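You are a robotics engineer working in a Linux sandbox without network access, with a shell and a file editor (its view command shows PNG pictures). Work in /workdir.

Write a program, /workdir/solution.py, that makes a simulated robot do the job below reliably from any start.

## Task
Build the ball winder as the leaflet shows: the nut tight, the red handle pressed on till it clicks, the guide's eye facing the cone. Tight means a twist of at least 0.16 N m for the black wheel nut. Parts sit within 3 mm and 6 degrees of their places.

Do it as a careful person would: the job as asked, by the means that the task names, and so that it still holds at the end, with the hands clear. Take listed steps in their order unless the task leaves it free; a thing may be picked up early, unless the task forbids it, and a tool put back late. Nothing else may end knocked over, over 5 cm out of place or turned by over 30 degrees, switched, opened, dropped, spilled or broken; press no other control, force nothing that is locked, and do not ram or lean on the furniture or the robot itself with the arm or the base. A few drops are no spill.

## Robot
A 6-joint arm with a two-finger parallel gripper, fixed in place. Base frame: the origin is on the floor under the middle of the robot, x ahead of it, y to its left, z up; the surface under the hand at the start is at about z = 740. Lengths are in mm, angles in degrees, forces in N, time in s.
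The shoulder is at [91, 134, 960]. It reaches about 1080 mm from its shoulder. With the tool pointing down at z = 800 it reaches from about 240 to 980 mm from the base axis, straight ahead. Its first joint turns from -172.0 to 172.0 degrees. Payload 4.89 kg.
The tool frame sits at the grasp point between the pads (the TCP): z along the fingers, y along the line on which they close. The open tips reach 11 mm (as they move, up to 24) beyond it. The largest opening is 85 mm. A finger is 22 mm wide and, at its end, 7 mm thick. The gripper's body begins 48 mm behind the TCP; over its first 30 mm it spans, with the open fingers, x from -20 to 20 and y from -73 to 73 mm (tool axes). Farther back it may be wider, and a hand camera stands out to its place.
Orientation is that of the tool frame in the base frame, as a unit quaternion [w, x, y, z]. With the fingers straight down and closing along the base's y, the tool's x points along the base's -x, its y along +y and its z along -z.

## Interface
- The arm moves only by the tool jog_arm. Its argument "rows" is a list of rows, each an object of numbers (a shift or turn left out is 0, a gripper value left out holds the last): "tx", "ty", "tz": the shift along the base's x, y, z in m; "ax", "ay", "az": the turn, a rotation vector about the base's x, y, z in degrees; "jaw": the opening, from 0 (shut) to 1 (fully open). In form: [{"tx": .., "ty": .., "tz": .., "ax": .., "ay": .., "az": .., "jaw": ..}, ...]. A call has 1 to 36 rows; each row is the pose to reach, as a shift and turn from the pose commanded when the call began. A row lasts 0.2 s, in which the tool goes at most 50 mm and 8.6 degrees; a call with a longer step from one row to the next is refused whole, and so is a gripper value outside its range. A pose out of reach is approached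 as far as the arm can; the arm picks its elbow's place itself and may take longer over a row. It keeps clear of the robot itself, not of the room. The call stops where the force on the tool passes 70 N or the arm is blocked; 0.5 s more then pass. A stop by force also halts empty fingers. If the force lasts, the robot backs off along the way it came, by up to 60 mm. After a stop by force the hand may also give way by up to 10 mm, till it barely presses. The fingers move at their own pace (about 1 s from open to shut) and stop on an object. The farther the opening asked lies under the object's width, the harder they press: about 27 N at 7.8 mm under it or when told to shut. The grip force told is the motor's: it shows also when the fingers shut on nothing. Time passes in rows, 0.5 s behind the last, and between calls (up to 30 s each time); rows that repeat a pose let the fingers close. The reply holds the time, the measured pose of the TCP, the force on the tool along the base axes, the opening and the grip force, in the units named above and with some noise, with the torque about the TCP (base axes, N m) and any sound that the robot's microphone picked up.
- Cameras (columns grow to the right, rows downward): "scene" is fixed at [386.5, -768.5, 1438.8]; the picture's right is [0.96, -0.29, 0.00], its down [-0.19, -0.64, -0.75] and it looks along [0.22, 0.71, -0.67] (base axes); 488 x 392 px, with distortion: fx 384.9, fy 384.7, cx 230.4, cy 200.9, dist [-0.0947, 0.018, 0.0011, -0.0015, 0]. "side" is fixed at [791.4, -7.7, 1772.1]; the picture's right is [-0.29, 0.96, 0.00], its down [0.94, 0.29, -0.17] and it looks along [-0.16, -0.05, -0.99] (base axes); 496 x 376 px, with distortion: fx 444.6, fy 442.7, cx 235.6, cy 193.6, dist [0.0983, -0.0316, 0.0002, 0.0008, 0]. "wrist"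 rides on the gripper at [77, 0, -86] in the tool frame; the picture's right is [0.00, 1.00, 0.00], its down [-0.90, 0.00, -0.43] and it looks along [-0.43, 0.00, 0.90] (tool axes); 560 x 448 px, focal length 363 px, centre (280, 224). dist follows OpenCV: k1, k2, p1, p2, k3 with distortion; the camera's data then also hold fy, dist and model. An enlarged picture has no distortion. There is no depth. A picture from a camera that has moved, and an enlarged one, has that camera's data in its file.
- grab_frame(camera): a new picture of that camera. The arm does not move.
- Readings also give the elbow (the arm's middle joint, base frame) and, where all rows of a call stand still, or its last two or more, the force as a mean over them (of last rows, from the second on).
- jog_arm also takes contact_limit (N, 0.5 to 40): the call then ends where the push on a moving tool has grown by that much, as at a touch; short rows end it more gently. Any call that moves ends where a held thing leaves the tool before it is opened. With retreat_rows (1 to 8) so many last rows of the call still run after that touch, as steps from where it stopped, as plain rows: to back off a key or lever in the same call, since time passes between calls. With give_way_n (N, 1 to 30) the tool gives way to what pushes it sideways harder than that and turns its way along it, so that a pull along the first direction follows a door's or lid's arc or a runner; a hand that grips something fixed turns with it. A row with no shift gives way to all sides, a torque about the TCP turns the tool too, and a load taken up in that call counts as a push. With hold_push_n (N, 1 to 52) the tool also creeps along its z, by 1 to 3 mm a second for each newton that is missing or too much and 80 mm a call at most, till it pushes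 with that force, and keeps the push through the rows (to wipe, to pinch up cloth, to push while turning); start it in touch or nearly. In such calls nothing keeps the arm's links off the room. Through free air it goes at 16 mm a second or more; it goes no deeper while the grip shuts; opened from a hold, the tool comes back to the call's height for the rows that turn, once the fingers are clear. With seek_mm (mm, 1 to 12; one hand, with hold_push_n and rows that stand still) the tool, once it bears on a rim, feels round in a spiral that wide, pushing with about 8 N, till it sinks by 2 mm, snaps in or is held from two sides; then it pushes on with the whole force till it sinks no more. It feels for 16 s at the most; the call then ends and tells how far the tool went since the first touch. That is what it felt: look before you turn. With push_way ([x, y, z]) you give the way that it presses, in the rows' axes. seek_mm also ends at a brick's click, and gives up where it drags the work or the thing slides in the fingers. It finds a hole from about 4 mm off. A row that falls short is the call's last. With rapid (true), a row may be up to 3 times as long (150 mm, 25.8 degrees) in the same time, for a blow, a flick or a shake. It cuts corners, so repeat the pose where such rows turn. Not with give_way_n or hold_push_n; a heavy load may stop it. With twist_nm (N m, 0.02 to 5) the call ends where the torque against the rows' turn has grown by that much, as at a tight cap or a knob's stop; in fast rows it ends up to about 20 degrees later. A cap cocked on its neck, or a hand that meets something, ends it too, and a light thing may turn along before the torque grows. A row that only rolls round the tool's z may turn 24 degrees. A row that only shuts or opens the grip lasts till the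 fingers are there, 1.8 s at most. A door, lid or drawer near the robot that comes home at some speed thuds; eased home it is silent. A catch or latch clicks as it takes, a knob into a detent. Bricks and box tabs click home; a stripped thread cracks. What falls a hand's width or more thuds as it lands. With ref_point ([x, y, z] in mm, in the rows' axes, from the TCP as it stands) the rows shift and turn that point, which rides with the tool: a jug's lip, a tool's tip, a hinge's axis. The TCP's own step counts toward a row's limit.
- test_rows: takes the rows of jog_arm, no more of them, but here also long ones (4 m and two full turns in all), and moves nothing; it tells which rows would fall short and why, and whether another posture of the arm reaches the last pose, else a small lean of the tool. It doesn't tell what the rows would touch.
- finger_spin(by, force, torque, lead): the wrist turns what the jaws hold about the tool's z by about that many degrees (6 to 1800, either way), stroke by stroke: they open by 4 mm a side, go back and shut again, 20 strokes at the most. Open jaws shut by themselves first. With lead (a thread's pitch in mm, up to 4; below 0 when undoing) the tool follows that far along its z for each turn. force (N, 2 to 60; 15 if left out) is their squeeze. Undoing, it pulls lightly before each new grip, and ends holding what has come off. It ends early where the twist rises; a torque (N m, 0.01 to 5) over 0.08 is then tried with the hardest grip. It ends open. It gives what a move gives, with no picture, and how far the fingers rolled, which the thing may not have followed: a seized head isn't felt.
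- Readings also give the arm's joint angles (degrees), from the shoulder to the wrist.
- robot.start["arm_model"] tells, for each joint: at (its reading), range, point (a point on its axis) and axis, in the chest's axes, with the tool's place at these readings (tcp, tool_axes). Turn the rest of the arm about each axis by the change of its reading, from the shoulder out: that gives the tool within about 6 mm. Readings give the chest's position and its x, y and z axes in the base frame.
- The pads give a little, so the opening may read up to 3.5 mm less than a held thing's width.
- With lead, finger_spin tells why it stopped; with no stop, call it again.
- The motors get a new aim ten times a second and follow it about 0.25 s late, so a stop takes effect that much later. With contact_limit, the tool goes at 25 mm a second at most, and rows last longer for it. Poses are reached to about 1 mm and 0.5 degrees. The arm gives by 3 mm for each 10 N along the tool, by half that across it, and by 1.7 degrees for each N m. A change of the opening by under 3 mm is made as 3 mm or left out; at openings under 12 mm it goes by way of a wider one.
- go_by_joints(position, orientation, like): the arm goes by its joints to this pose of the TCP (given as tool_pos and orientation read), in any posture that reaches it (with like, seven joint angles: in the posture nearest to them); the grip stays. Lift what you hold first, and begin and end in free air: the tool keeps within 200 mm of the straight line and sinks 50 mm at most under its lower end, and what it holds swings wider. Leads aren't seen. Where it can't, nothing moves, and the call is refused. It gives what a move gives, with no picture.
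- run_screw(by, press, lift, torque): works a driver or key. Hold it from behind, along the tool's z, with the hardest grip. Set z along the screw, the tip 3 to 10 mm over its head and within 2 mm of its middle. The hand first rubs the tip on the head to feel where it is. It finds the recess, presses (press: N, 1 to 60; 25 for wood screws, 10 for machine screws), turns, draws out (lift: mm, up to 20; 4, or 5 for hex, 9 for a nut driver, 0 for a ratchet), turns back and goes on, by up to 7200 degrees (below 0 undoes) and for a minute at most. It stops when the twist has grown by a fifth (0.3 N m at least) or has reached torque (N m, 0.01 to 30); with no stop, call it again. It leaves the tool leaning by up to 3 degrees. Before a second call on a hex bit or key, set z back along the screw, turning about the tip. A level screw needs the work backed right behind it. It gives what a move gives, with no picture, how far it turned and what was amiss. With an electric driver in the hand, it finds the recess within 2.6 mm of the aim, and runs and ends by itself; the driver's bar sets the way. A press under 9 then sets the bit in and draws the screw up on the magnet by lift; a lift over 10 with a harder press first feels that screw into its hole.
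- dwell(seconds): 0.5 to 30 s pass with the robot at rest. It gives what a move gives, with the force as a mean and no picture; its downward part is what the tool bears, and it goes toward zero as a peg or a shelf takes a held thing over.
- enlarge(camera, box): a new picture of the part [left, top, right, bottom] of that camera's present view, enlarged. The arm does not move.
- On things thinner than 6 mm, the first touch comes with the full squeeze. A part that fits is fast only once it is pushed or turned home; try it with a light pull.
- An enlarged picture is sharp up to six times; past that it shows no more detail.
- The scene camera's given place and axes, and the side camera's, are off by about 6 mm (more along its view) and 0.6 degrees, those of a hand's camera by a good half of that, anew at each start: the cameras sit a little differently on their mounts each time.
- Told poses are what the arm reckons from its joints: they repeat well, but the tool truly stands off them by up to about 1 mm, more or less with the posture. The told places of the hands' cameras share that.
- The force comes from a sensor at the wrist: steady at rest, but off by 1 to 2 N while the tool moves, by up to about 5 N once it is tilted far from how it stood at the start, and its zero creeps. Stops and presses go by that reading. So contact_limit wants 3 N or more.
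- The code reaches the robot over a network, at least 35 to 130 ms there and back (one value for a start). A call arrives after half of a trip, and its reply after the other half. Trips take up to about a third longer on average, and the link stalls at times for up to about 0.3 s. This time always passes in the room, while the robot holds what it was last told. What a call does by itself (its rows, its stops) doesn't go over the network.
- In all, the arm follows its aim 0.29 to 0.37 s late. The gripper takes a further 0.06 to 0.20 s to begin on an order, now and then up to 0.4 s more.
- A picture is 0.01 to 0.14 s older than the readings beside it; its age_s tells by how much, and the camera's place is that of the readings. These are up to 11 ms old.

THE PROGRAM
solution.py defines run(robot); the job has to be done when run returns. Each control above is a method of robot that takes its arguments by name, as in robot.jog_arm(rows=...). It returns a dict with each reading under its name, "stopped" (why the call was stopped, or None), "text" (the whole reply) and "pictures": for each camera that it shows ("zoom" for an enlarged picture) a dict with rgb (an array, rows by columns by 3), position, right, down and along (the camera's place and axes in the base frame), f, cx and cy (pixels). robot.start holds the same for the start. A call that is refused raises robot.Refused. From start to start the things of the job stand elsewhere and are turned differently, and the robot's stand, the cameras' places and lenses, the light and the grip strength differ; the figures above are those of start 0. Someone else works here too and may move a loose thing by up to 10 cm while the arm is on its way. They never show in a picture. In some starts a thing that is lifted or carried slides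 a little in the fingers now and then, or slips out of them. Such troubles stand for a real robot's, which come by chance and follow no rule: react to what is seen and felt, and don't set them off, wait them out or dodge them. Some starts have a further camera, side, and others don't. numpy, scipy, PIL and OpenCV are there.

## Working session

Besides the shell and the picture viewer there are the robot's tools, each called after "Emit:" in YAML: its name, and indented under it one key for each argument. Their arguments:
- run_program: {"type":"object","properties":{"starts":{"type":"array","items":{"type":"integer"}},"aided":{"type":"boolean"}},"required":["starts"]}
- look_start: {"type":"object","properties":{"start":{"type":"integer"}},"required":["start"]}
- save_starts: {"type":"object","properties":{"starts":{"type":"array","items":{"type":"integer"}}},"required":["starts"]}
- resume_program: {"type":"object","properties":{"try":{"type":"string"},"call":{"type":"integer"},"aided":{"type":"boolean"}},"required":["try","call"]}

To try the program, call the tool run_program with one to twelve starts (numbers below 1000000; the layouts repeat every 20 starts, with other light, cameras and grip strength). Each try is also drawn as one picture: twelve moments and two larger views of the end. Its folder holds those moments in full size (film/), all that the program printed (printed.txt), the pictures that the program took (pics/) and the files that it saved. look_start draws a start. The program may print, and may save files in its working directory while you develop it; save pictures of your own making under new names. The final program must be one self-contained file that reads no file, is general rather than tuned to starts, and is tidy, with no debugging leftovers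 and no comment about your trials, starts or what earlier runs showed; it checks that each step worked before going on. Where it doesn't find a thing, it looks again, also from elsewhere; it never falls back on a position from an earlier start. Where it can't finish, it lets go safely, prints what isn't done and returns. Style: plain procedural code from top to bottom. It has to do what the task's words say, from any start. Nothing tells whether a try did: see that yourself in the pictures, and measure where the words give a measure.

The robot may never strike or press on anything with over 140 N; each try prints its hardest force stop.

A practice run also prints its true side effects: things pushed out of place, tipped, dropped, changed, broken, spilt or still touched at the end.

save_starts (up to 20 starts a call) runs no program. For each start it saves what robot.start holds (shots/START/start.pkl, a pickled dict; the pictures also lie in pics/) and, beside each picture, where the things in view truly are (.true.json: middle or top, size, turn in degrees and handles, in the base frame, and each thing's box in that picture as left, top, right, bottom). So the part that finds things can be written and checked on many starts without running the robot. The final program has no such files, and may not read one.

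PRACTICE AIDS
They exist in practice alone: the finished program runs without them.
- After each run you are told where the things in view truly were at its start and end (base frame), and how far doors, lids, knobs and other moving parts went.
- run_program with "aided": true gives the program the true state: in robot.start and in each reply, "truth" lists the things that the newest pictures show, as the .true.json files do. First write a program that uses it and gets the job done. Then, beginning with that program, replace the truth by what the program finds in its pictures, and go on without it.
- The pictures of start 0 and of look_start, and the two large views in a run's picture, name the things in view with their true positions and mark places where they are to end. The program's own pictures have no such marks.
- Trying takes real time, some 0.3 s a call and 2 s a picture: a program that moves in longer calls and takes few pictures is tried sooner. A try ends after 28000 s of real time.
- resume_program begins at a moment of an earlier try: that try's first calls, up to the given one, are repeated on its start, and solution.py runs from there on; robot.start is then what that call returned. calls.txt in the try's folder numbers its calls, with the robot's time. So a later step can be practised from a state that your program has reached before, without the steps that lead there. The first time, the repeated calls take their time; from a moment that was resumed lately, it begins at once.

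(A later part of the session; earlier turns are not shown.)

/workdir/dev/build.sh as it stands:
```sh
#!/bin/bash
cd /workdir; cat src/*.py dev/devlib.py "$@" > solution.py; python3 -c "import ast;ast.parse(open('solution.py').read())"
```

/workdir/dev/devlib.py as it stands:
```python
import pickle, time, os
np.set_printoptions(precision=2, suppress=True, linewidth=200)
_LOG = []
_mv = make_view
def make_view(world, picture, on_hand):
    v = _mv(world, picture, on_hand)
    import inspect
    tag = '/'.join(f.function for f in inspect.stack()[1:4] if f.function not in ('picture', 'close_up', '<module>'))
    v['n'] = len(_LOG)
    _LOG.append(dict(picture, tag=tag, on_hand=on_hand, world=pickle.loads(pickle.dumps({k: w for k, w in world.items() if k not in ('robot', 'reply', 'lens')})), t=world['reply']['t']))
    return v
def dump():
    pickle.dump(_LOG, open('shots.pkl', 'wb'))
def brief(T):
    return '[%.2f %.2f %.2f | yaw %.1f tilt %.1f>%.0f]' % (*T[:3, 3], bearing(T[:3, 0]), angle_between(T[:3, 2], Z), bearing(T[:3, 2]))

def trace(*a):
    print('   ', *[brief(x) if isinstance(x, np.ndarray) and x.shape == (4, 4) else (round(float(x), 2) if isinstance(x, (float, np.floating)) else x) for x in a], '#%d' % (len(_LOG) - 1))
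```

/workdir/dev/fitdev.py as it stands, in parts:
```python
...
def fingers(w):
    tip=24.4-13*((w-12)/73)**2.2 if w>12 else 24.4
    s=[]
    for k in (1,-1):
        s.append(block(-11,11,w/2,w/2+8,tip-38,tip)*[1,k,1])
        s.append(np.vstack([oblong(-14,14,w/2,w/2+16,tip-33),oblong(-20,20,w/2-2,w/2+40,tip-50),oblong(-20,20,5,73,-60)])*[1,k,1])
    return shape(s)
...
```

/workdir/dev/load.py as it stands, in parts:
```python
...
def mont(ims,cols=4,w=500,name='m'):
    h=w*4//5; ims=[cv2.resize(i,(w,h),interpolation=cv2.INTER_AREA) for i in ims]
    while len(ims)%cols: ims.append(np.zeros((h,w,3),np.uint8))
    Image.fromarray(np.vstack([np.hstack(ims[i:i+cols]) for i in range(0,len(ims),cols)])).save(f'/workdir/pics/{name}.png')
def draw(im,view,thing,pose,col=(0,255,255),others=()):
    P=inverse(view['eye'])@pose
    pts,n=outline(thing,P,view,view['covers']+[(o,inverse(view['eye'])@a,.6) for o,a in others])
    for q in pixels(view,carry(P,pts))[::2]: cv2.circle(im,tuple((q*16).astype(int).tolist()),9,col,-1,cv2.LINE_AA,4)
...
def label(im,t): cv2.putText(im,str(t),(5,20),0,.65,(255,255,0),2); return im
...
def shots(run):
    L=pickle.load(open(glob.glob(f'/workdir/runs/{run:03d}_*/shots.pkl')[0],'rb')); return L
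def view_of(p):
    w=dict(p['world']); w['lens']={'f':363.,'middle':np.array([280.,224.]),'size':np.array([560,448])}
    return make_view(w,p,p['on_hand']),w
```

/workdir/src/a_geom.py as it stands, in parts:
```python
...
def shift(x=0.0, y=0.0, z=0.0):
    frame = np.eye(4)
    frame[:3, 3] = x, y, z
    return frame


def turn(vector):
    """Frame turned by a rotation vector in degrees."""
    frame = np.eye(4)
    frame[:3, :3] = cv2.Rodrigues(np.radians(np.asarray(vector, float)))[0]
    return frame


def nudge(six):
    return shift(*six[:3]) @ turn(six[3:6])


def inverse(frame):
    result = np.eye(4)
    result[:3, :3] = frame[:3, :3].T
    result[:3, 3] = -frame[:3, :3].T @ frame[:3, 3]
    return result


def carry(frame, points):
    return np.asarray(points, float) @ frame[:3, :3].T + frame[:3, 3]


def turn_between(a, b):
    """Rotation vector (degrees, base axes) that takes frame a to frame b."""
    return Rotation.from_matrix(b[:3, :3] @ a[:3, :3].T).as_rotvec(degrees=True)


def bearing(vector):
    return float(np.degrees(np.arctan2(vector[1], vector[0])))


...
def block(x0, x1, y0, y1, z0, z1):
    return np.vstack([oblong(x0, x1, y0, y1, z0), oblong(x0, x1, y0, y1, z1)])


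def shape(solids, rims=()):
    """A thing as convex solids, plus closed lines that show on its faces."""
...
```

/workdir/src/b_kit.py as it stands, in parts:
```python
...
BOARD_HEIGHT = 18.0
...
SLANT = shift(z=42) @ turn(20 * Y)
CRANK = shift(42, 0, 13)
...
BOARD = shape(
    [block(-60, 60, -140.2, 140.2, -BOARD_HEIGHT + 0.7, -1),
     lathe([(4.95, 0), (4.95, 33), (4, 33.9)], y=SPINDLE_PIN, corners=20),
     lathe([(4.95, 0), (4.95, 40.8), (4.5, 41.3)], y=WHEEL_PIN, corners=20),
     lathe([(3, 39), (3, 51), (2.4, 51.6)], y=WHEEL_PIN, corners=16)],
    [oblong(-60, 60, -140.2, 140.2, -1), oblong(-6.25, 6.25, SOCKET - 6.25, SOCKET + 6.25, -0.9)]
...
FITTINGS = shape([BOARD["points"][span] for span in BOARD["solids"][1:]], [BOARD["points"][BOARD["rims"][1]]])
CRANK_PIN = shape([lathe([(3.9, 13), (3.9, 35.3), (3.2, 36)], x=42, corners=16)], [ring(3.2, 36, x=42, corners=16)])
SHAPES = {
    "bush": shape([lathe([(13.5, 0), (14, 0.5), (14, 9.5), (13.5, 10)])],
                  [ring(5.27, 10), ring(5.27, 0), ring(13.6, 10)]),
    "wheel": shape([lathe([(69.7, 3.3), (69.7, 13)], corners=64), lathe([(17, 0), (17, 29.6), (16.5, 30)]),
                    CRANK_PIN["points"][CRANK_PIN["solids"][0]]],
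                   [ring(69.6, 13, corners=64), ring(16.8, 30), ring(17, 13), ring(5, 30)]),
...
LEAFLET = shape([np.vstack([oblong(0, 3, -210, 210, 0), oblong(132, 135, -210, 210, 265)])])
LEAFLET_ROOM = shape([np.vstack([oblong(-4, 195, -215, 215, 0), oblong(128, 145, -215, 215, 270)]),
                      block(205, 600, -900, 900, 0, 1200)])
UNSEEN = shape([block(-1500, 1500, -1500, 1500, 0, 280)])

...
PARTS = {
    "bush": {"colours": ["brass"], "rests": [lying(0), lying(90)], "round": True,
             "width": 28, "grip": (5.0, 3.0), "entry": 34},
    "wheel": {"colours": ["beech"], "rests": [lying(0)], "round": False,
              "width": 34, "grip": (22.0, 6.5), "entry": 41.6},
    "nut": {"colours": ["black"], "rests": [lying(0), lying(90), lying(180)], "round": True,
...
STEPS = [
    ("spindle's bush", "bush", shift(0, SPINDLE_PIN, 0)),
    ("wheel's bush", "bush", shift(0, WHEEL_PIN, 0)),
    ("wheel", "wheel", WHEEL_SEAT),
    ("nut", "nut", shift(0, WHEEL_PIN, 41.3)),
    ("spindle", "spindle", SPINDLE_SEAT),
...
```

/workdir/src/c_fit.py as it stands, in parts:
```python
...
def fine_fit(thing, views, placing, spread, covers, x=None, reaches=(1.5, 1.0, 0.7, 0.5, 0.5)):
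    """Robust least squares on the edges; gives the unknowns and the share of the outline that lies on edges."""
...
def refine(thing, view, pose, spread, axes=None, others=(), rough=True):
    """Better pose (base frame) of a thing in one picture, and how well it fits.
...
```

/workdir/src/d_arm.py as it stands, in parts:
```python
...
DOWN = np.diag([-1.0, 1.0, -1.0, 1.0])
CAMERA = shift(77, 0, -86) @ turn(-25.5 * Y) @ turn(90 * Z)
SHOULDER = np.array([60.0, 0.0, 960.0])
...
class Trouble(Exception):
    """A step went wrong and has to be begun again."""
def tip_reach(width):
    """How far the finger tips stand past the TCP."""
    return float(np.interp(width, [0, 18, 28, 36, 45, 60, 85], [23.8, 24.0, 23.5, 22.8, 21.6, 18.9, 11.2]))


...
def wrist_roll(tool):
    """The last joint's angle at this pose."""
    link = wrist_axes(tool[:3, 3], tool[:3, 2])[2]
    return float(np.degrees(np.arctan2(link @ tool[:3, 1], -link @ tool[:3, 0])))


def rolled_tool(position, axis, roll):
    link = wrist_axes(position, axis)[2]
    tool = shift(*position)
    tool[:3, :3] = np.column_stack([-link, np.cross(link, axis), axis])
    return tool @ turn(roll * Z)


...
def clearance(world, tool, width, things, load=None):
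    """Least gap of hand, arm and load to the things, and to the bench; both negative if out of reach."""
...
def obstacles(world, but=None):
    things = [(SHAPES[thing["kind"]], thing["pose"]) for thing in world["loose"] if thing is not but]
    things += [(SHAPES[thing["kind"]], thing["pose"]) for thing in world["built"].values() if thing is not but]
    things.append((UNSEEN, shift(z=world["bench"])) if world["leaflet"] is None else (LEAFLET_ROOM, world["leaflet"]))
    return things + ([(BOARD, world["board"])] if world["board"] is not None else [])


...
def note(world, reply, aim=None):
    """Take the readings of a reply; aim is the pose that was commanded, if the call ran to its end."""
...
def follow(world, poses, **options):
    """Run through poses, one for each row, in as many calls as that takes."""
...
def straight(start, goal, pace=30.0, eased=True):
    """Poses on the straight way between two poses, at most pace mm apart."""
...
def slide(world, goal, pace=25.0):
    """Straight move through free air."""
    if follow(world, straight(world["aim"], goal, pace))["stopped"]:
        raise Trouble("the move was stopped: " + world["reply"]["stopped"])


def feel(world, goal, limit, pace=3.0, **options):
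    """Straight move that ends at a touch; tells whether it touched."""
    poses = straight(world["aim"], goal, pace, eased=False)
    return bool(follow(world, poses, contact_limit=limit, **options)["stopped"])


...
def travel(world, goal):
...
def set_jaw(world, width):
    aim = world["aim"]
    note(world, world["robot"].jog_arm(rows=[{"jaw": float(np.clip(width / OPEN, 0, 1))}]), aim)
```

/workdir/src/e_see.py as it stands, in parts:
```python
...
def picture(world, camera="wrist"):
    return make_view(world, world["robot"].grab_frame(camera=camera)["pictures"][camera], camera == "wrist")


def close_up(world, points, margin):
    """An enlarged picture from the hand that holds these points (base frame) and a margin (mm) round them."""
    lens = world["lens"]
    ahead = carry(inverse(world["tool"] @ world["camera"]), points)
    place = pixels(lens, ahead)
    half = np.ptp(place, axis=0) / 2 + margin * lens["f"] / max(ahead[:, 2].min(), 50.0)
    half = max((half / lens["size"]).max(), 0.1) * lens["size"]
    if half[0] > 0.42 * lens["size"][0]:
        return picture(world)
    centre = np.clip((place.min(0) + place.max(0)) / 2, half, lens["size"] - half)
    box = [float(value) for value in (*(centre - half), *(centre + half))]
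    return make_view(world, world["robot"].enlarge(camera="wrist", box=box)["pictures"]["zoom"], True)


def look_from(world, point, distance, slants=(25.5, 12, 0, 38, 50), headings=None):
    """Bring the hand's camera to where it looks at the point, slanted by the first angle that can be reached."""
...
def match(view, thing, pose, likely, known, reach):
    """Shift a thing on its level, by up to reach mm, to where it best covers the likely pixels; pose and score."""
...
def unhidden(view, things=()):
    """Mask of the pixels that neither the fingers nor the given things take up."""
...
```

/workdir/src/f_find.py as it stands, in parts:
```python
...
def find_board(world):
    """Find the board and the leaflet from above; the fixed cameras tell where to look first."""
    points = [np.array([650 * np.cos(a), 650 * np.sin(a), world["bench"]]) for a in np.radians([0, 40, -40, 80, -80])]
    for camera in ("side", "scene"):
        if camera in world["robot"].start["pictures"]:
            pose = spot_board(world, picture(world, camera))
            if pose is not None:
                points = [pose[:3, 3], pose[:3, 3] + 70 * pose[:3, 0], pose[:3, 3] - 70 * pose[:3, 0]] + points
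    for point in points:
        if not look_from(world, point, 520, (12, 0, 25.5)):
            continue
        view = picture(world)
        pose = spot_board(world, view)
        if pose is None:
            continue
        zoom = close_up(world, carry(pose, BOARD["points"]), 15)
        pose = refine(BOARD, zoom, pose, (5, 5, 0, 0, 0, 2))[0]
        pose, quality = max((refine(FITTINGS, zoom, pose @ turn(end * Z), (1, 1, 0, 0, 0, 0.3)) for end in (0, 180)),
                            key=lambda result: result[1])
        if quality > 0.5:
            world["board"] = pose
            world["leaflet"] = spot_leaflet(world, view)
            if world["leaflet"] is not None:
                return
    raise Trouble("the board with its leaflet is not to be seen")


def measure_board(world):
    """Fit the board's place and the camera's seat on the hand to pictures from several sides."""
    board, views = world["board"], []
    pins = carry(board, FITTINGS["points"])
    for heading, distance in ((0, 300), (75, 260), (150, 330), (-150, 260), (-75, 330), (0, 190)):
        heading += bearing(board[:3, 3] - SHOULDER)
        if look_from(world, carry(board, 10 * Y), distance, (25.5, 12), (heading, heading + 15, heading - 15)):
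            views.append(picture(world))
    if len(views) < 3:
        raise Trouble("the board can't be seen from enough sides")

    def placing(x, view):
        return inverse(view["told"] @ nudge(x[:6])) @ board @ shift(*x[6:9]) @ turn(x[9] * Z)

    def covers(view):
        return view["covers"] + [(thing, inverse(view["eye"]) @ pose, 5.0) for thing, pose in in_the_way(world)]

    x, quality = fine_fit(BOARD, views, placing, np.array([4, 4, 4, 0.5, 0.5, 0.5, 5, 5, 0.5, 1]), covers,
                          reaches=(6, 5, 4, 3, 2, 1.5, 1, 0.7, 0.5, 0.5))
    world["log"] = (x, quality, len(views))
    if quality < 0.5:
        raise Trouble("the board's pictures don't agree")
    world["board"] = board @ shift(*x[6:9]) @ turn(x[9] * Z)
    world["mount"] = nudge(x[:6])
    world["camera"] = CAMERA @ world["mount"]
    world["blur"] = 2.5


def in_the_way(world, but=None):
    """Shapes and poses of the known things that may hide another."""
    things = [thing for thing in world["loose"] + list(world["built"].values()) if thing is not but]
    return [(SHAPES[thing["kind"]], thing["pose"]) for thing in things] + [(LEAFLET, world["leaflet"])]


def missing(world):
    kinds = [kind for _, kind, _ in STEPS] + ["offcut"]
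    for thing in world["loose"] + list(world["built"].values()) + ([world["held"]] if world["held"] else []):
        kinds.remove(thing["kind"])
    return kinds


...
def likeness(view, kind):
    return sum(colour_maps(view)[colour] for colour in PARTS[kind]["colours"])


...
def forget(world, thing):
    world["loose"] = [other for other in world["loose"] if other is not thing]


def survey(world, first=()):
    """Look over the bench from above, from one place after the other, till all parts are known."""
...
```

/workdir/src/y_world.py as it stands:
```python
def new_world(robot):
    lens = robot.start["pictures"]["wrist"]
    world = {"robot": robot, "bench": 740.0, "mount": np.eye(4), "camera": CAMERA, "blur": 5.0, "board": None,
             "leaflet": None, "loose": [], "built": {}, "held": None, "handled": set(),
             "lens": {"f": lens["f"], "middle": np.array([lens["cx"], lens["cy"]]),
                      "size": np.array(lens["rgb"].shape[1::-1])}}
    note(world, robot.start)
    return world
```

```bash
cd /workdir; python3 - <<'E'
s=open('src/b_kit.py').read()
s=s.replace('''UNSEEN = shape([block(-1500, 1500, -1500, 1500, 0, 280)])''','''UNSEEN = shape([block(-1500, 1500, -1500, 1500, -300, 0)])''')
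s=s.replace("[block(-60, 60, -140.2, 140.2, -BOARD_HEIGHT + 0.7, -1),","[block(-60, 60, -140.2, 140.2, -BOARD_HEIGHT + 0.5, -1),")
open('src/b_kit.py','w').write(s)
s=open('src/d_arm.py').read()
s=s.replace('''    things.append((UNSEEN, shift(z=world["bench"])) if world["leaflet"] is None else (LEAFLET_ROOM, world["leaflet"]))
    return things + ([(BOARD, world["board"])] if world["board"] is not None else [])
''','''    if world["leaflet"] is None:
        return [(UNSEEN, shift(z=world["bench"] + 280))]
    if set(missing(world)) - {"offcut"} and world["held"] is None:
        things.append((UNSEEN, shift(z=world["bench"] + 112)))
    return things + [(BOARD, world["board"]), (LEAFLET_ROOM, world["leaflet"])]
''')
open('src/d_arm.py','w').write(s)
s=open('src/f_find.py').read()
s=s.replace("((0, 300), (75, 260), (150, 330), (-150, 260), (-75, 330), (0, 190))","((0, 330), (75, 260), (150, 330), (-150, 260), (-75, 330), (0, 260))")
s=s.replace('''    def placing(x, view):
        return inverse(view["told"] @ nudge(x[:6])) @ board @ shift(*x[6:9]) @ turn(x[9] * Z)

    def covers(view):
        return view["covers"] + [(thing, inverse(view["eye"]) @ pose, 5.0) for thing, pose in in_the_way(world)]

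    x, quality = fine_fit(BOARD, views, placing, np.array([4, 4, 4, 0.5, 0.5, 0.5, 5, 5, 0.5, 1]), covers,
                          reaches=(6, 5, 4, 3, 2, 1.5, 1, 0.7, 0.5, 0.5))
    world["log"] = (x, quality, len(views))
    if quality < 0.5:
        raise Trouble("the board's pictures don't agree")
    world["board"] = board @ shift(*x[6:9]) @ turn(x[9] * Z)
    world["mount"] = nudge(x[:6])
    world["camera"] = CAMERA @ world["mount"]
    world["blur"] = 2.5
''','''    def placing(x, view):
        return inverse(view["told"] @ nudge(x[:6])) @ board @ shift(*x[6:8]) @ turn(x[8] * Z)

    x, quality = fine_fit(BOARD, views, placing, np.array([4, 4, 4, 0.5, 0.5, 0.5, 5, 5, 1]),
                          lambda view: view["covers"], reaches=(6, 5, 4, 3, 2, 1.5, 1, 0.7, 0.5, 0.5))
    trace("calibration", x, quality, len(views))
    if quality < 0.5:
        raise Trouble("the board's pictures don't agree")
    world.update(board=board @ shift(*x[6:8]) @ turn(x[8] * Z), mount=nudge(x[:6]), blur=2.5)
''')
s=s.replace('''    pins = carry(board, FITTINGS["points"])
''','')
s=s.replace('''            world["board"] = pose
''','''            world["board"] = shift(z=world["bench"] + BOARD_HEIGHT - pose[2, 3]) @ pose
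''')
open('src/f_find.py','w').write(s)
s=open('src/e_see.py').read()
s=s.replace('''inverse(world["tool"] @ world["camera"])''','''inverse(world["tool"] @ CAMERA @ world["mount"])''')
open('src/e_see.py','w').write(s)
s=open('src/y_world.py').read()
s=s.replace('''"camera": CAMERA, ''','')
open('src/y_world.py','w').write(s)
E
cat > src/g_grip.py <<'E'
# ---------------------------------------------------------------- gripping


def touch(world, point, reach=8.0):
    """Height at which the shut finger tips meet something at this point, or None."""
    things, choices = obstacles(world), []
    for roll in range(-150, 151, 30):
        tool = rolled_tool(point + (tip_reach(0) + reach) * Z, -Z, roll)
        choices.append((min(clearance(world, tool, 0, things)[0], reach - 1) - 0.005 * abs(roll), tool))
    gap, tool = max(choices, key=lambda choice: choice[0])
    if gap < 3:
        return None
    set_jaw(world, 0)
    travel(world, tool)
    touched = feel(world, shift(z=-2 * reach) @ tool, 4, pace=1.5)
    trace("touch", world["tool"][2, 3] - tip_reach(0), world["force"], world["reply"]["text"][:200])
    height = world["tool"][2, 3] - tip_reach(0)
    slide(world, shift(z=25) @ tool)
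    return height if touched else None


def level_board(world):
    """Feel the board's height; board, bench and camera were only known relative to each other."""
    height = touch(world, carry(world["board"], [0, -100, 0]))
    if height is not None:
        rise = height - world["board"][2, 3]
        world["bench"] += rise
        world["mount"] = inverse(CAMERA) @ shift(z=-rise) @ CAMERA @ world["mount"]
        for pose in [world["board"], world["leaflet"]] + [thing["pose"] for thing in world["loose"]]:
            pose[2, 3] += rise


def grip_pose(kind, spin, lean):
    """The tool's pose in a part's frame: the pads bear on both sides of its axis."""
    part = PARTS[kind]
    height, past = part["grip"]
    if kind not in ("handle", "guide", "cone"):
        past = (past - 11 * abs(np.sin(np.radians(lean)))) / np.cos(np.radians(lean))
    return turn(spin * Z) @ shift(z=height) @ turn(lean * Y) @ shift(z=tip_reach(part["width"]) - past) @ DOWN


def way_in(kind, grip):
    """How far the tool has to draw back along its axis to be clear of the part."""
    ahead = carry(inverse(grip), SHAPES[kind]["points"])
    return tip_reach(PARTS[kind]["width"]) - ahead[np.abs(ahead[:, 0]) < 25, 2].min() + 14


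def hand_room(world, kind, pose, grip, opening, things, rise):
    """Least gap round the hand as it comes to a part or leaves it, and as it lifts or lowers the part."""
    tool, width = pose @ grip, PARTS[kind]["width"]
    own, back = things + [(SHAPES[kind], pose)], way_in(kind, grip)
    gap, low = clearance(world, tool, opening, own)
    if min(gap, low) < 0.8:
        return -1.0
    gaps = [gap] + [clearance(world, tool @ shift(z=-share * back), opening, own)[0] for share in (0.25, 0.6, 1)]
    gaps += [clearance(world, shift(*share * rise) @ tool, width, things)[0] for share in (0, 0.5, 1)]
    return min(gaps)


def plan_grip(world, thing, seat, rise, leans):
    """The least leaning grip that can take the thing up and bring it to the seat; None if there is none."""
    kind, things = thing["kind"], obstacles(world, thing)
    part = PARTS[kind]
    spins = (90, 270) if kind == "guide" else range(0, 360, 15)

    def merit(pose, grip, opening, way):
        if abs((pose @ grip)[2, 1]) > 0.4:
            return -np.inf
        gap = hand_room(world, kind, pose, grip, opening, things, way)
        return -np.inf if gap < 1.2 else min(gap, 5.0) - abs(wrist_roll(pose @ grip)) / 200

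    best = (-np.inf, None)
    for lean in leans:
        if best[0] > 4.2 - abs(lean) / 20:
            break
        grips = [grip_pose(kind, spin, lean) for spin in spins]
        ends = [merit(seat, grip, part["width"] + 9, rise) for grip in grips]
        for opening, penalty in ((part["width"] + 15, 0), (part["width"] + 8, 1)):
            for k, grip in enumerate(grips):
                end = int(np.argmax(ends)) if part["round"] else k
                if ends[end] > -np.inf and abs((thing["pose"] @ grip)[2, 1]) < 0.1:
                    value = (merit(thing["pose"], grip, opening, 40 * Z) + ends[end]) / 2 - penalty - abs(lean) / 20
                    if value > best[0]:
                        best = (value, {"grip": grip, "opening": opening, "spin": spins[k] - spins[end], "lean": lean})
    return best[1]


def look_again(world, thing, spread):
    """Refit a thing from where the hand is; tells whether it is still there."""
    kind, others = thing["kind"], in_the_way(world, thing)
    view = close_up(world, carry(thing["pose"], SHAPES[kind]["points"]), spread + 4)
    upright = PARTS[kind]["round"] and thing["pose"][2, 2] > 0.9
    pose, quality = refine(SHAPES[kind], view, thing["pose"],
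                           (spread, spread, 0, 0, 0, 0 if upright or kind == "wheel" else 3), others=others)
    score = match(view, SHAPES[kind], pose, likeness(view, kind), unhidden(view, others), 1)[1]
    if kind == "wheel":
        pose = refine(CRANK_PIN, view, pose, (0.1, 0.1, 0, 0, 0, 1.5), pose, others)[0]
    trace("look again", kind, (pose - thing["pose"])[:3, 3], pose, quality, score)
    if quality > 0.5:
        thing["pose"] = pose
    return quality > 0.5


def pick_up(world, thing, plan):
    kind, grip = thing["kind"], plan["grip"]
    back = shift(z=-way_in(kind, grip))
    set_jaw(world, plan["opening"])
    travel(world, thing["pose"] @ grip @ back)
    if not look_again(world, thing, 2.5):
        forget(world, thing)
        raise Trouble(f"the {kind} is not where it was")
    tool = thing["pose"] @ grip
    if follow(world, straight(world["aim"], tool @ shift(z=-0.7 * way_in(kind, grip)), 5, False)
              + straight(tool @ shift(z=-0.7 * way_in(kind, grip)), tool, 4), contact_limit=6)["stopped"]:
        trace("stopped", world["reply"]["text"])
        slide(world, tool @ back)
        raise Trouble(f"the fingers met something on the way to the {kind}")
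    set_jaw(world, 0)
    trace("gripped", kind, world["width"], world["reply"]["gripper_force"], world["force"], inverse(thing["pose"]) @ world["tool"])
    forget(world, thing)
    world["handled"].add(kind)
    world["held"] = {"kind": kind, "grip": inverse(world["tool"]) @ thing["pose"] @ turn(plan["spin"] * Z)}
    if abs(world["width"] + 1 - PARTS[kind]["width"]) > 4:
        let_go(world)
        raise Trouble(f"the grip on the {kind} is wrong")
    check_grip(world)
    slide(world, shift(z=20) @ world["aim"], 10)


def check_grip(world, others=()):
    """Measure how the held part sits in the fingers."""
    held = world["held"]
    thing, pose = SHAPES[held["kind"]], world["tool"] @ held["grip"]
    view = close_up(world, carry(pose, thing["points"]), 6)
    axes = view["tool"] @ shift(z=15)
    pose, quality = refine(thing, view, view["tool"] @ held["grip"], (1.5, 0.5, 1.5, 0.5, 3, 0.5), axes)
    grip = inverse(view["tool"]) @ pose
    trace("in hand", (grip - held["grip"])[:3, 3], turn_between(held["grip"], grip), quality, world["width"])
    return grip


def let_go(world):
    """Open the fingers and draw them back from the part."""
    held = world["held"]
    set_jaw(world, max(world["width"], PARTS[held["kind"]]["width"]) + 9)
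    world["held"] = None
    slide(world, world["aim"] @ shift(z=-way_in(held["kind"], inverse(held["grip"]))), 12)


E
cat > dev/t6.py <<'E'
def prep(robot):
    world = new_world(robot)
    find_board(world)
    measure_board(world)
    trace('board', world['board'], 'leaflet', world['leaflet'])
    survey(world)
    level_board(world)
    set_jaw(world, 50)
    trace('bench', world['bench'], missing(world))
    return world

def put(world, name, kind, place):
    seat = world['board'] @ place
    if kind == 'cone': seat = world['built']['spindle']['pose'] @ SLANT
    if kind == 'handle': seat = world['built']['wheel']['pose'] @ CRANK
    thing = [t for t in world['loose'] if t['kind'] == kind][0]
    entry = PARTS[kind]['entry']
    t0 = time.time()
    plan = plan_grip(world, thing, seat, (entry + 10) * seat[:3, 2], (0, 15, -15, 30, -30, 45, -45, 60, -60))
    trace('PLAN', name, plan and (plan['opening'], plan['spin'], plan['lean']), time.time() - t0)
    pick_up(world, thing, plan)
    grip = world['held']['grip']
    travel(world, seat @ shift(z=entry + 10) @ inverse(grip))
    check_grip(world)
    v = picture(world)
    b, q = refine(BOARD, v, world['board'], (1, 1, 0, 0, 0, 0.1), others=in_the_way(world) + [(SHAPES[kind], world['tool'] @ grip)])
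    trace('board seen', (b - world['board'])[:3, 3], q)
    hit = feel(world, seat @ shift(z=-2) @ inverse(grip), 6)
    left = inverse(seat) @ world['tool'] @ grip
    trace('down', hit, left, world['force'], world['reply']['moment'], world['reply']['text'][:120])
    return seat

def run(robot):
    world = None
    try:
        world = prep(robot)
        for name, kind, place in STEPS[:4]:
            seat = put(world, name, kind, place)
            if kind == 'nut':
                for k in range(4):
                    r = note(world, robot.finger_spin(by=1800, force=15, torque=0.22, lead=1.0))
                    print(r['text']); print(r.keys())
                    trace(inverse(seat) @ world['tool'] @ world['held']['grip'])
                    picture(world)
                    if r['stopped']: break
            let_go(world)
            thing = world['built'][name] = {'kind': kind, 'pose': seat}
            look_again(world, thing, 1)
    finally:
        dump()
E
dev/build.sh dev/t6.py
```

```text
(no output)
```

Emit:
run_program:
  starts: [0]

```text
start 0: the program crashed; ended at 102 s after 68 calls; force stops 0; side effects: none; picture: runs/009_start0/film.png
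truly, at the start (base frame, mm): brass bush middle [578.0, 59.0, 745.0], turned 63.0 degrees; brass bush middle [583.0, -23.0, 745.0], turned -66.0 degrees; drive wheel middle [716.0, -284.0, 758.0], turned -77.0 degrees; slanted spindle head middle [692.0, 194.0, 776.0], turned 133.0 degrees; winding cone middle [774.0, 204.0, 783.0], turned -100.0 degrees; yarn guide middle [565.0, -362.0, 796.0], turned 37.0 degrees; black wheel nut middle [545.0, -132.0, 747.0], turned -123.0 degrees; red crank handle middle [509.0, -428.0, 752.0], turned -106.0 degrees; ball winder leaflet middle [991.0, -3.0, 873.0], turned -85.0 degrees
truly, at the end (base frame, mm): brass bush middle [734.0, -32.0, 763.0], turned 76.0 degrees; brass bush middle [734.0, -120.0, 763.0], turned -54.0 degrees; drive wheel middle [716.0, -284.0, 758.0], turned -77.0 degrees; slanted spindle head middle [692.0, 194.0, 776.0], turned 133.0 degrees; winding cone middle [774.0, 204.0, 783.0], turned -100.0 degrees; yarn guide middle [565.0, -362.0, 796.0], turned 37.0 degrees; black wheel nut middle [545.0, -132.0, 747.0], turned -123.0 degrees; red crank handle middle [509.0, -428.0, 752.0], turned -106.0 degrees; drilled offcut middle [694.0, -455.0, 751.0], turned -90.0 degrees; ball winder leaflet middle [991.0, -3.0, 873.0], turned -85.0 degrees
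amined bush 0.87 0.85 [584.80 -24.32 740.00 | yaw 0.0 tilt 0.0>98] #21
    touch 758.4 [0.6 0.  1. ] t: 52.4
tool_pos: [736.4, -164.4, 782.2]
orientation: [0.001, 0.217, 0.976, 0.0]
ft_force: [0.6, 0.0, 1.0]
moment: [0.01, 0.09, 0.01]
width: 0.0
gripper_force: 20.8
joint angles: [-24.8, 41.8, 0.0, 88 #21
    bench 740.4 [] #21
    PLAN spindle's bush (43, 0, 0) 0.38 #21
    look again bush [-0.99  0.1  -0.  ] [579.17 59.64 740.40 | yaw -0.0 tilt 0.0>-12] 0.93 0.95 #22
    gripped bush 27.6 26.6 [-0.1  0.2  0.9] [0.13 0.06 25.30 | yaw 165.1 tilt 179.9>173] #22
    in hand [-1.14  0.89  1.17] [-0.01 -2.82  0.  ] 0.95 27.6 #23
    in hand [-1.17  0.73  1.42] [-0.05 -2.79  0.  ] 1.0 27.6 #24
    board seen [-0.02 -0.22 -0.  ] 0.71 #25
    down True [-0.08 -0.59 32.60 | yaw -0.2 tilt 0.2>172] [0.4 0.  1.5] [0.0, 0.13, 0.0] t: 73.9
tool_pos: [735.8, -31.8, 816.3]
orientation: [0.001, 0.13, 0.992, 0.0]
ft_force: [0.4, 0.0, 1.5]
moment: [0.0, 0 #25
    look again bush [-0.19 -0.3  -0.  ] [735.66 -31.59 758.40 | yaw 0.2 tilt 0.0>28] 0.75 0.74 #26
    PLAN wheel's bush (43, 0, 0) 0.38 #26
    look again bush [-0.75  1.7  -0.  ] [584.06 -22.61 740.40 | yaw -0.0 tilt 0.0>54] 0.94 0.95 #27
    gripped bush 27.9 26.8 [0.6 0.1 1.6] [0.14 0.21 25.90 | yaw 165.2 tilt 179.8>128] #27
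    in hand [-1.07  0.88  0.97] [-0.07 -2.85  0.  ] 0.95 27.9 #28
    in hand [-1.13  0.62  1.29] [-0.09 -2.88  0.01] 0.98 27.9 #29
    board seen [-0.42 -0.27 -0.  ] 0.69 #30
    down True [0.14 0.01 39.80 | yaw -0.2 tilt 0.3>146] [ 0.4 -0.5  0.7] [0.0, 0.04, 0.0] t: 93.2
tool_pos: [736.3, -119.8, 824.1]
orientation: [0.001, 0.129, 0.992, 0.0]
ft_force: [0.4, -0.5, 0.7]
moment: [0.0 #30
    look again bush [-0.6   0.57 -0.  ] [735.51 -119.52 758.40 | yaw 0.2 tilt 0.0>22] 0.78 0.76 #31
    PLAN wheel (49, 0, 0) 0.32 #31
    look again wheel [-1.9  -0.83 -0.  ] [717.25 -283.31 740.40 | yaw -76.4 tilt 0.0>134] 0.48 0.71 #32
Traceback (most recent call last):
  File "solution.py", line 1192, in run
    seat = put(world, name, kind, place)
  File "solution.py", line 1175, in put
    pick_up(world, thing, plan)
    ~~~~~~~^^^^^^^^^^^^^^^^^^^^
  File "solution.py", line 1088, in pick_up
    raise Trouble(f"the {kind} is not where it was")
<run_path>.Trouble: the wheel is not where it was
```

```bash
cd /workdir; head -c 2500 runs/009_start0/printed.txt; cat > dev/ov.py <<'E'
exec(open('/workdir/dev/load.py').read())
L=pickle.load(open(f'/workdir/runs/{sys.argv[1]}/shots.pkl','rb'))
ims=[]
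for a in sys.argv[2:]:
    plain=a.endswith('p'); n=int(a.rstrip('p'))
    v,w=view_of(L[n]); im=v['rgb'].copy()
    if not plain:
        things=[(SHAPES[t['kind']],t['pose']) for t in w['loose']+list(w['built'].values())]
        if w['board'] is not None: things.append((BOARD,w['board']))
        if w['held']: things.append((SHAPES[w['held']['kind']],w['tool']@w['held']['grip']))
        if w['leaflet'] is not None: things.append((LEAFLET,w['leaflet']))
        for k,(t,p) in enumerate(things):
            if carry(inverse(v['eye'])@p,t['middle'])[2]>20: draw(im,v,t,p,others=things[:k]+things[k+1:])
    ims.append(label(im,f"{n} {L[n]['tag']}"))
mont(ims,min(len(ims),3) if len(ims)!=4 else 2,640 if len(ims)>4 else 800)
E
python3 dev/ov.py 009_start0 22 23 24 25 26 32
```

```text
    calibration [ 0.85 -3.48  5.4   0.1   0.17 -0.25 -4.39  1.82  0.31] 0.92 6 #9
    board [735.95 -64.89 758.00 | yaw 0.2 tilt 0.0>43] leaflet [902.57 -15.87 740.00 | yaw 5.1 tilt 0.0>43] #9
    examined wheel 0.71 0.74 [719.15 -282.48 740.00 | yaw -76.7 tilt 0.0>111] #11
    examined guide 0.41 0.0 None #12
    examined cone 0.55 0.69 [775.34 205.89 740.00 | yaw -0.0 tilt 0.0>-164] #13
    examined spindle 0.68 0.67 [693.49 194.71 740.00 | yaw -47.6 tilt 0.0>-149] #14
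    examined nut 0.71 0.81 [548.24 -131.27 740.00 | yaw 0.0 tilt 0.0>-152] #15
    examined bush 0.68 0.88 [580.16 59.54 740.00 | yaw -0.0 tilt 0.0>-40] #16
    examined guide 0.37 0.64 [567.62 -361.95 740.00 | yaw 35.2 tilt 0.0>143] #18
    examined offcut 0.8 0.99 [696.73 -455.05 740.00 | yaw -179.9 tilt 0.0>25] #19
    examined handle 0.47 1.0 [486.74 -425.88 751.03 | yaw -5.8 tilt 88.0>-6] #20
    examined bush 0.87 0.85 [584.80 -24.32 740.00 | yaw 0.0 tilt 0.0>98] #21
    touch 758.4 [0.6 0.  1. ] t: 52.4
tool_pos: [736.4, -164.4, 782.2]
orientation: [0.001, 0.217, 0.976, 0.0]
ft_force: [0.6, 0.0, 1.0]
moment: [0.01, 0.09, 0.01]
width: 0.0
gripper_force: 20.8
joint angles: [-24.8, 41.8, 0.0, 88 #21
    bench 740.4 [] #21
    PLAN spindle's bush (43, 0, 0) 0.38 #21
    look again bush [-0.99  0.1  -0.  ] [579.17 59.64 740.40 | yaw -0.0 tilt 0.0>-12] 0.93 0.95 #22
    gripped bush 27.6 26.6 [-0.1  0.2  0.9] [0.13 0.06 25.30 | yaw 165.1 tilt 179.9>173] #22
    in hand [-1.14  0.89  1.17] [-0.01 -2.82  0.  ] 0.95 27.6 #23
    in hand [-1.17  0.73  1.42] [-0.05 -2.79  0.  ] 1.0 27.6 #24
    board seen [-0.02 -0.22 -0.  ] 0.71 #25
    down True [-0.08 -0.59 32.60 | yaw -0.2 tilt 0.2>172] [0.4 0.  1.5] [0.0, 0.13, 0.0] t: 73.9
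tool_pos: [735.8, -31.8, 816.3]
orientation: [0.001, 0.13, 0.992, 0.0]
ft_force: [0.4, 0.0, 1.5]
moment: [0.0, 0 #25
    look again bush [-0.19 -0.3  -0.  ] [735.66 -31.59 758.40 | yaw 0.2 tilt 0.0>28] 0.75 0.74 #26
    PLAN wheel's bush (43, 0, 0) 0.38 #26
    look again bush [-0.75  1.7  -0.  ] [584.06 -22.61 740.40 | yaw -0.0 tilt 0.0>54] 0.94 0.95 #27
    gripped bush 27.9 26.8 [0.6 0.1 1.6] [0.14 0.21 25.90 | yaw 165.2 tilt 179.8>128] #27
    in hand [-1.07  0.88  0.97] [-0.07 -2.85  0.  ] 0.95 27.9 #28
    in hand [-1.13  0.62  1.29] [-0.09 -2.88  0.01] 0.98 27.9 #29
    board seen [-0.42 -0.27 -0.  ] 0.69 #30
    down True [0.14 0.01 39.80 | yaw -0.2 tilt 0.3>146] [ 0.4 -0.5  0.7] [0.0, 0.04, 0.0] t: 93.2
tool_pos: [736.3, -119.8, 824.1]
orientation: [0.001, 0.1
```

View /workdir/pics/m.png

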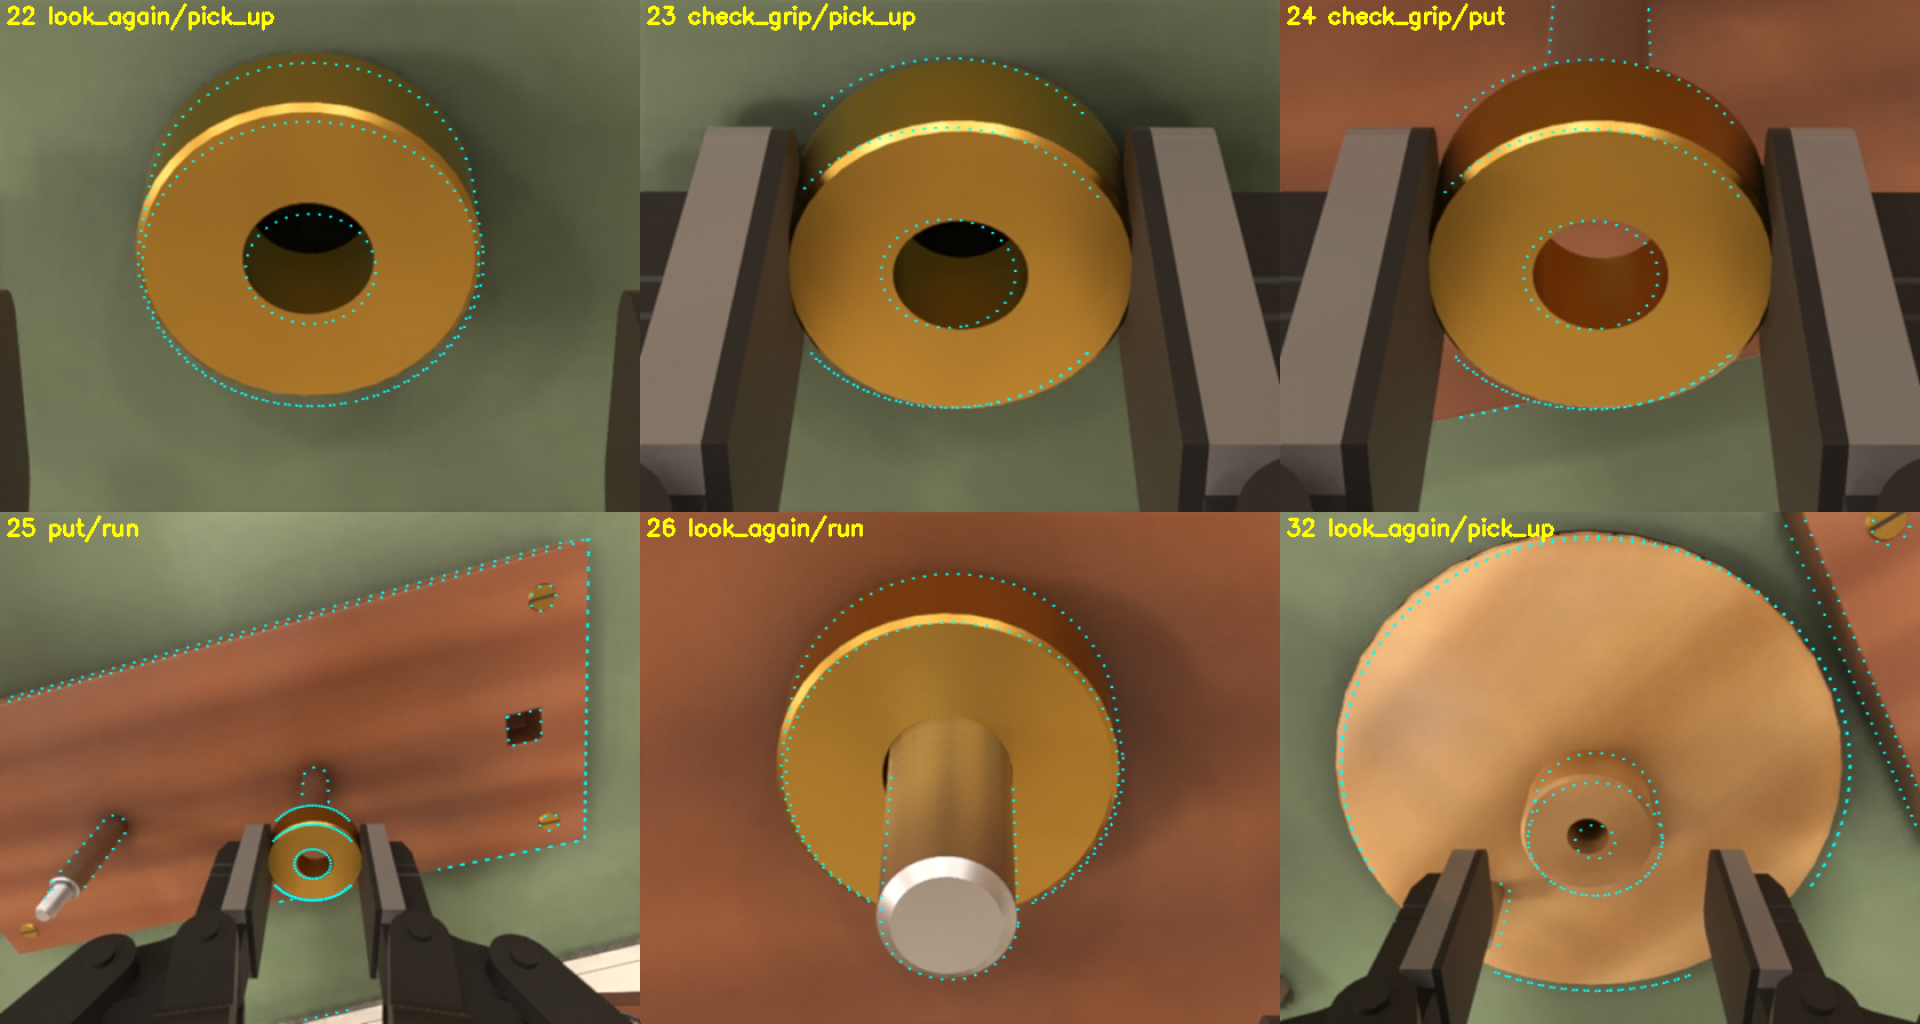

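```bash
cd /workdir; python3 - <<'E'
s=open('src/f_find.py').read()
a=s.index('def measure_board'); b=s.index('def in_the_way')
s=s[:a]+'''def measure_board(world, distance, headings):
    """Look at the board from several sides; fit its place and the camera's seat on the hand to all such pictures."""
    board, views = world["board"], world["sights"]
    for heading in np.array(headings) + bearing(board[:3, 3] - SHOULDER):
        if any(look_from(world, carry(board, -10 * Y), distance + more, [25.5], heading + np.array([0, 15, -15]))
               for more in (0, 40, 80)):
            views.append(picture(world))

    def placing(x, view):
        return inverse(view["told"] @ nudge(x[:6])) @ board @ shift(*x[6:8]) @ turn(x[8] * Z)

    x, quality = fine_fit(BOARD, views, placing, np.array([4, 4, 4, 0.5, 0.5, 0.5, 5, 5, 1]),
                          lambda view: view["covers"], reaches=(6, 5, 4, 3, 2, 1.5, 1, 0.7, 0.5, 0.5))
    trace("calibration", x, quality, len(views))
    if len(views) < 3 or quality < 0.5:
        raise Trouble("the board can't be measured")
    world.update(board=board @ shift(*x[6:8]) @ turn(x[8] * Z), mount=nudge(x[:6]), blur=world["blur"] * 0.45)


'''+s[b:]
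s=s.replace('''            if world["leaflet"] is not None:
                return
''','''            if world["leaflet"] is not None:
                world["sights"].append(view)
                return
''')
open('src/f_find.py','w').write(s)
s=open('src/y_world.py').read()
s=s.replace('''"loose": [],''','''"sights": [], "loose": [],''')
open('src/y_world.py','w').write(s)
s=open('src/g_grip.py').read()
s=s.replace('''        world["mount"] = inverse(CAMERA) @ shift(z=-rise) @ CAMERA @ world["mount"]
''','')
s=s.replace(''', world["force"], world["reply"]["text"][:200])''',''', world["force"])''')
s=s.replace('''    if quality > 0.5:
        thing["pose"] = pose
    return quality > 0.5
''','''    if quality < 0.3 or score < 0.3:
        return False
    thing["pose"] = pose
    return True
''')
open('src/g_grip.py','w').write(s)
s=open('dev/devlib.py').read()
s=s.replace("('robot', 'reply', 'lens')","('robot', 'reply', 'lens', 'sights')")
s+='''
def said(r):
    return ' | '.join(l for l in r['text'].split('\\n') if l.split(':')[0] not in ('t','tool_pos','orientation','joint angles','elbow','chest position','chest axes','gripper_force'))
'''
open('dev/devlib.py','w').write(s)
s=open('dev/t6.py').read()
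s=s.replace('''    measure_board(world)
''','''    measure_board(world, 280, (0, 120, -120))
''').replace('''    set_jaw(world, 50)
''','''    set_jaw(world, 85)
    measure_board(world, 185, (-140, -50, 40, 130))
''')
s=s.replace('''world['force'], world['reply']['moment'], world['reply']['text'][:120])
''','''said(world['reply']))
    if left[2, 3] > 2.5 and kind != 'nut':
        t = world['reply']['t']
        r = note(world, world['robot'].jog_arm(rows=[{}], hold_push_n=10, seek_mm=3, push_way=list(-seat[:3, 2])))
        trace('seek', inverse(seat) @ world['tool'] @ grip, r['t'] - t, said(r))
''').replace("print(r['text']); print(r.keys())","print(said(r), r['t'], r.keys())")
open('dev/t6.py','w').write(s)
E
dev/build.sh dev/t6.py
```

```text
(no output)
```

Emit:
run_program:
  starts: [0]

```text
start 0: the program crashed; ended at 143 s after 85 calls; force stops 0; side effects: none; picture: runs/010_start0/film.png
truly, at the start (base frame, mm): brass bush middle [578.0, 59.0, 745.0], turned 63.0 degrees; brass bush middle [583.0, -23.0, 745.0], turned -66.0 degrees; drive wheel middle [716.0, -284.0, 758.0], turned -77.0 degrees; slanted spindle head middle [692.0, 194.0, 776.0], turned 133.0 degrees; winding cone middle [774.0, 204.0, 783.0], turned -100.0 degrees; yarn guide middle [565.0, -362.0, 796.0], turned 37.0 degrees; black wheel nut middle [545.0, -132.0, 747.0], turned -123.0 degrees; red crank handle middle [509.0, -428.0, 752.0], turned -106.0 degrees; ball winder leaflet middle [991.0, -3.0, 873.0], turned -85.0 degrees
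truly, at the end (base frame, mm): brass bush middle [734.0, -31.0, 763.0], turned 63.0 degrees; brass bush middle [734.0, -120.0, 763.0], turned -65.0 degrees; drive wheel middle [734.0, -120.0, 786.0], turned -90.0 degrees; slanted spindle head middle [692.0, 194.0, 776.0], turned 133.0 degrees; winding cone middle [774.0, 204.0, 783.0], turned -100.0 degrees; yarn guide middle [565.0, -362.0, 796.0], turned 37.0 degrees; black wheel nut middle [520.0, -207.0, 747.0], turned -126.0 degrees; red crank handle middle [509.0, -428.0, 752.0], turned -106.0 degrees; drilled offcut middle [694.0, -455.0, 751.0], turned -90.0 degrees
7.9 26.8 [0.8 0.6 1.3] [-0.10 -0.23 26.10 | yaw 165.1 tilt 179.7>83] #27
    in hand [-0.02  0.67  0.21] [-0.01  0.51  0.01] 1.0 27.9 #28
    in hand [-1.01  0.57  0.84] [-0.04 -2.56  0.  ] 1.0 27.9 #29
    board seen [ 0.5  -0.33 -0.  ] 0.69 #30
    down False [0.31 -0.57 0.00 | yaw 0.2 tilt 0.0>-180] ft_force: [-1.2, 0.5, 4.5] | moment: [-0.03, 0.04, 0.02] | width: 27.9 | joints allow a turn about the tool's z of: [180.0, -160.0] #30
    look again bush [ 0.63  0.02 -0.  ] [736.32 -120.09 758.70 | yaw -0.1 tilt 0.0>-13] 0.77 0.68 #31
    PLAN wheel (49, 0, 0) 0.28 #31
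    look again wheel [-0.42 -0.59 -0.  ] [717.46 -283.69 740.70 | yaw -76.5 tilt 0.0>65] 0.79 0.71 #32
    gripped wheel 34.1 26.7 [ 0.1 -0.2  0.8] [0.02 0.03 38.20 | yaw -135.1 tilt 179.9>151] #32
    in hand [0.3  0.97 0.89] [-0.05 -0.16 -0.02] 0.84 34.1 #33
    in hand [0.35 1.27 0.87] [-0.21 -0.1  -0.04] 0.78 34.1 #34
    board seen [ 0.13 -0.27  0.  ] 0.99 #35
    down True [0.47 0.31 29.70 | yaw 0.0 tilt 0.2>-161] ft_force: [-1.2, -0.7, -0.5] | moment: [-0.05, 0.03, 0.01] | width: 34.1 | joints allow a turn about the tool's z of: [150.0, -200.0] | stopped in row 10: the force on the tool changed by as much as was asked; the commanded pose now lies on the row's line, as far along as the tool got #35
    seek [0.80 -0.16 -1.30 | yaw 0.0 tilt 0.1>-112] 4.0 ft_force: [0.3, -0.1, 1.4] | mean force: [-0.66, -0.78, 3.06] | moment: [-0.01, 0.11, 0.01] | width: 34.1 | joints allow a turn about the tool's z of: [150.0, -190.0] | the tool went since the first touch: [-0.4, -0.6, -31.0] | stopped in row 1: it sank and bears again, or is held from two sides; the commanded pose is now the measured one #35
    look again wheel [ 0.22  0.34 -0.  ] [735.91 -119.76 768.70 | yaw -90.5 tilt 0.0>-53] 0.69 0.72 #36
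    PLAN nut (43, -15, 0) 0.34 #36
    look again nut [0. 0. 0.] [547.34 -131.07 740.70 | yaw 0.0 tilt 0.0>6] 0.0 0.0 #37
Traceback (most recent call last):
  File "solution.py", line 1199, in run
    seat = put(world, name, kind, place)
  File "solution.py", line 1178, in put
    pick_up(world, thing, plan)
    ~~~~~~~^^^^^^^^^^^^^^^^^^^^
  File "solution.py", line 1087, in pick_up
    raise Trouble(f"the {kind} is not where it was")
<run_path>.Trouble: the nut is not where it was
```

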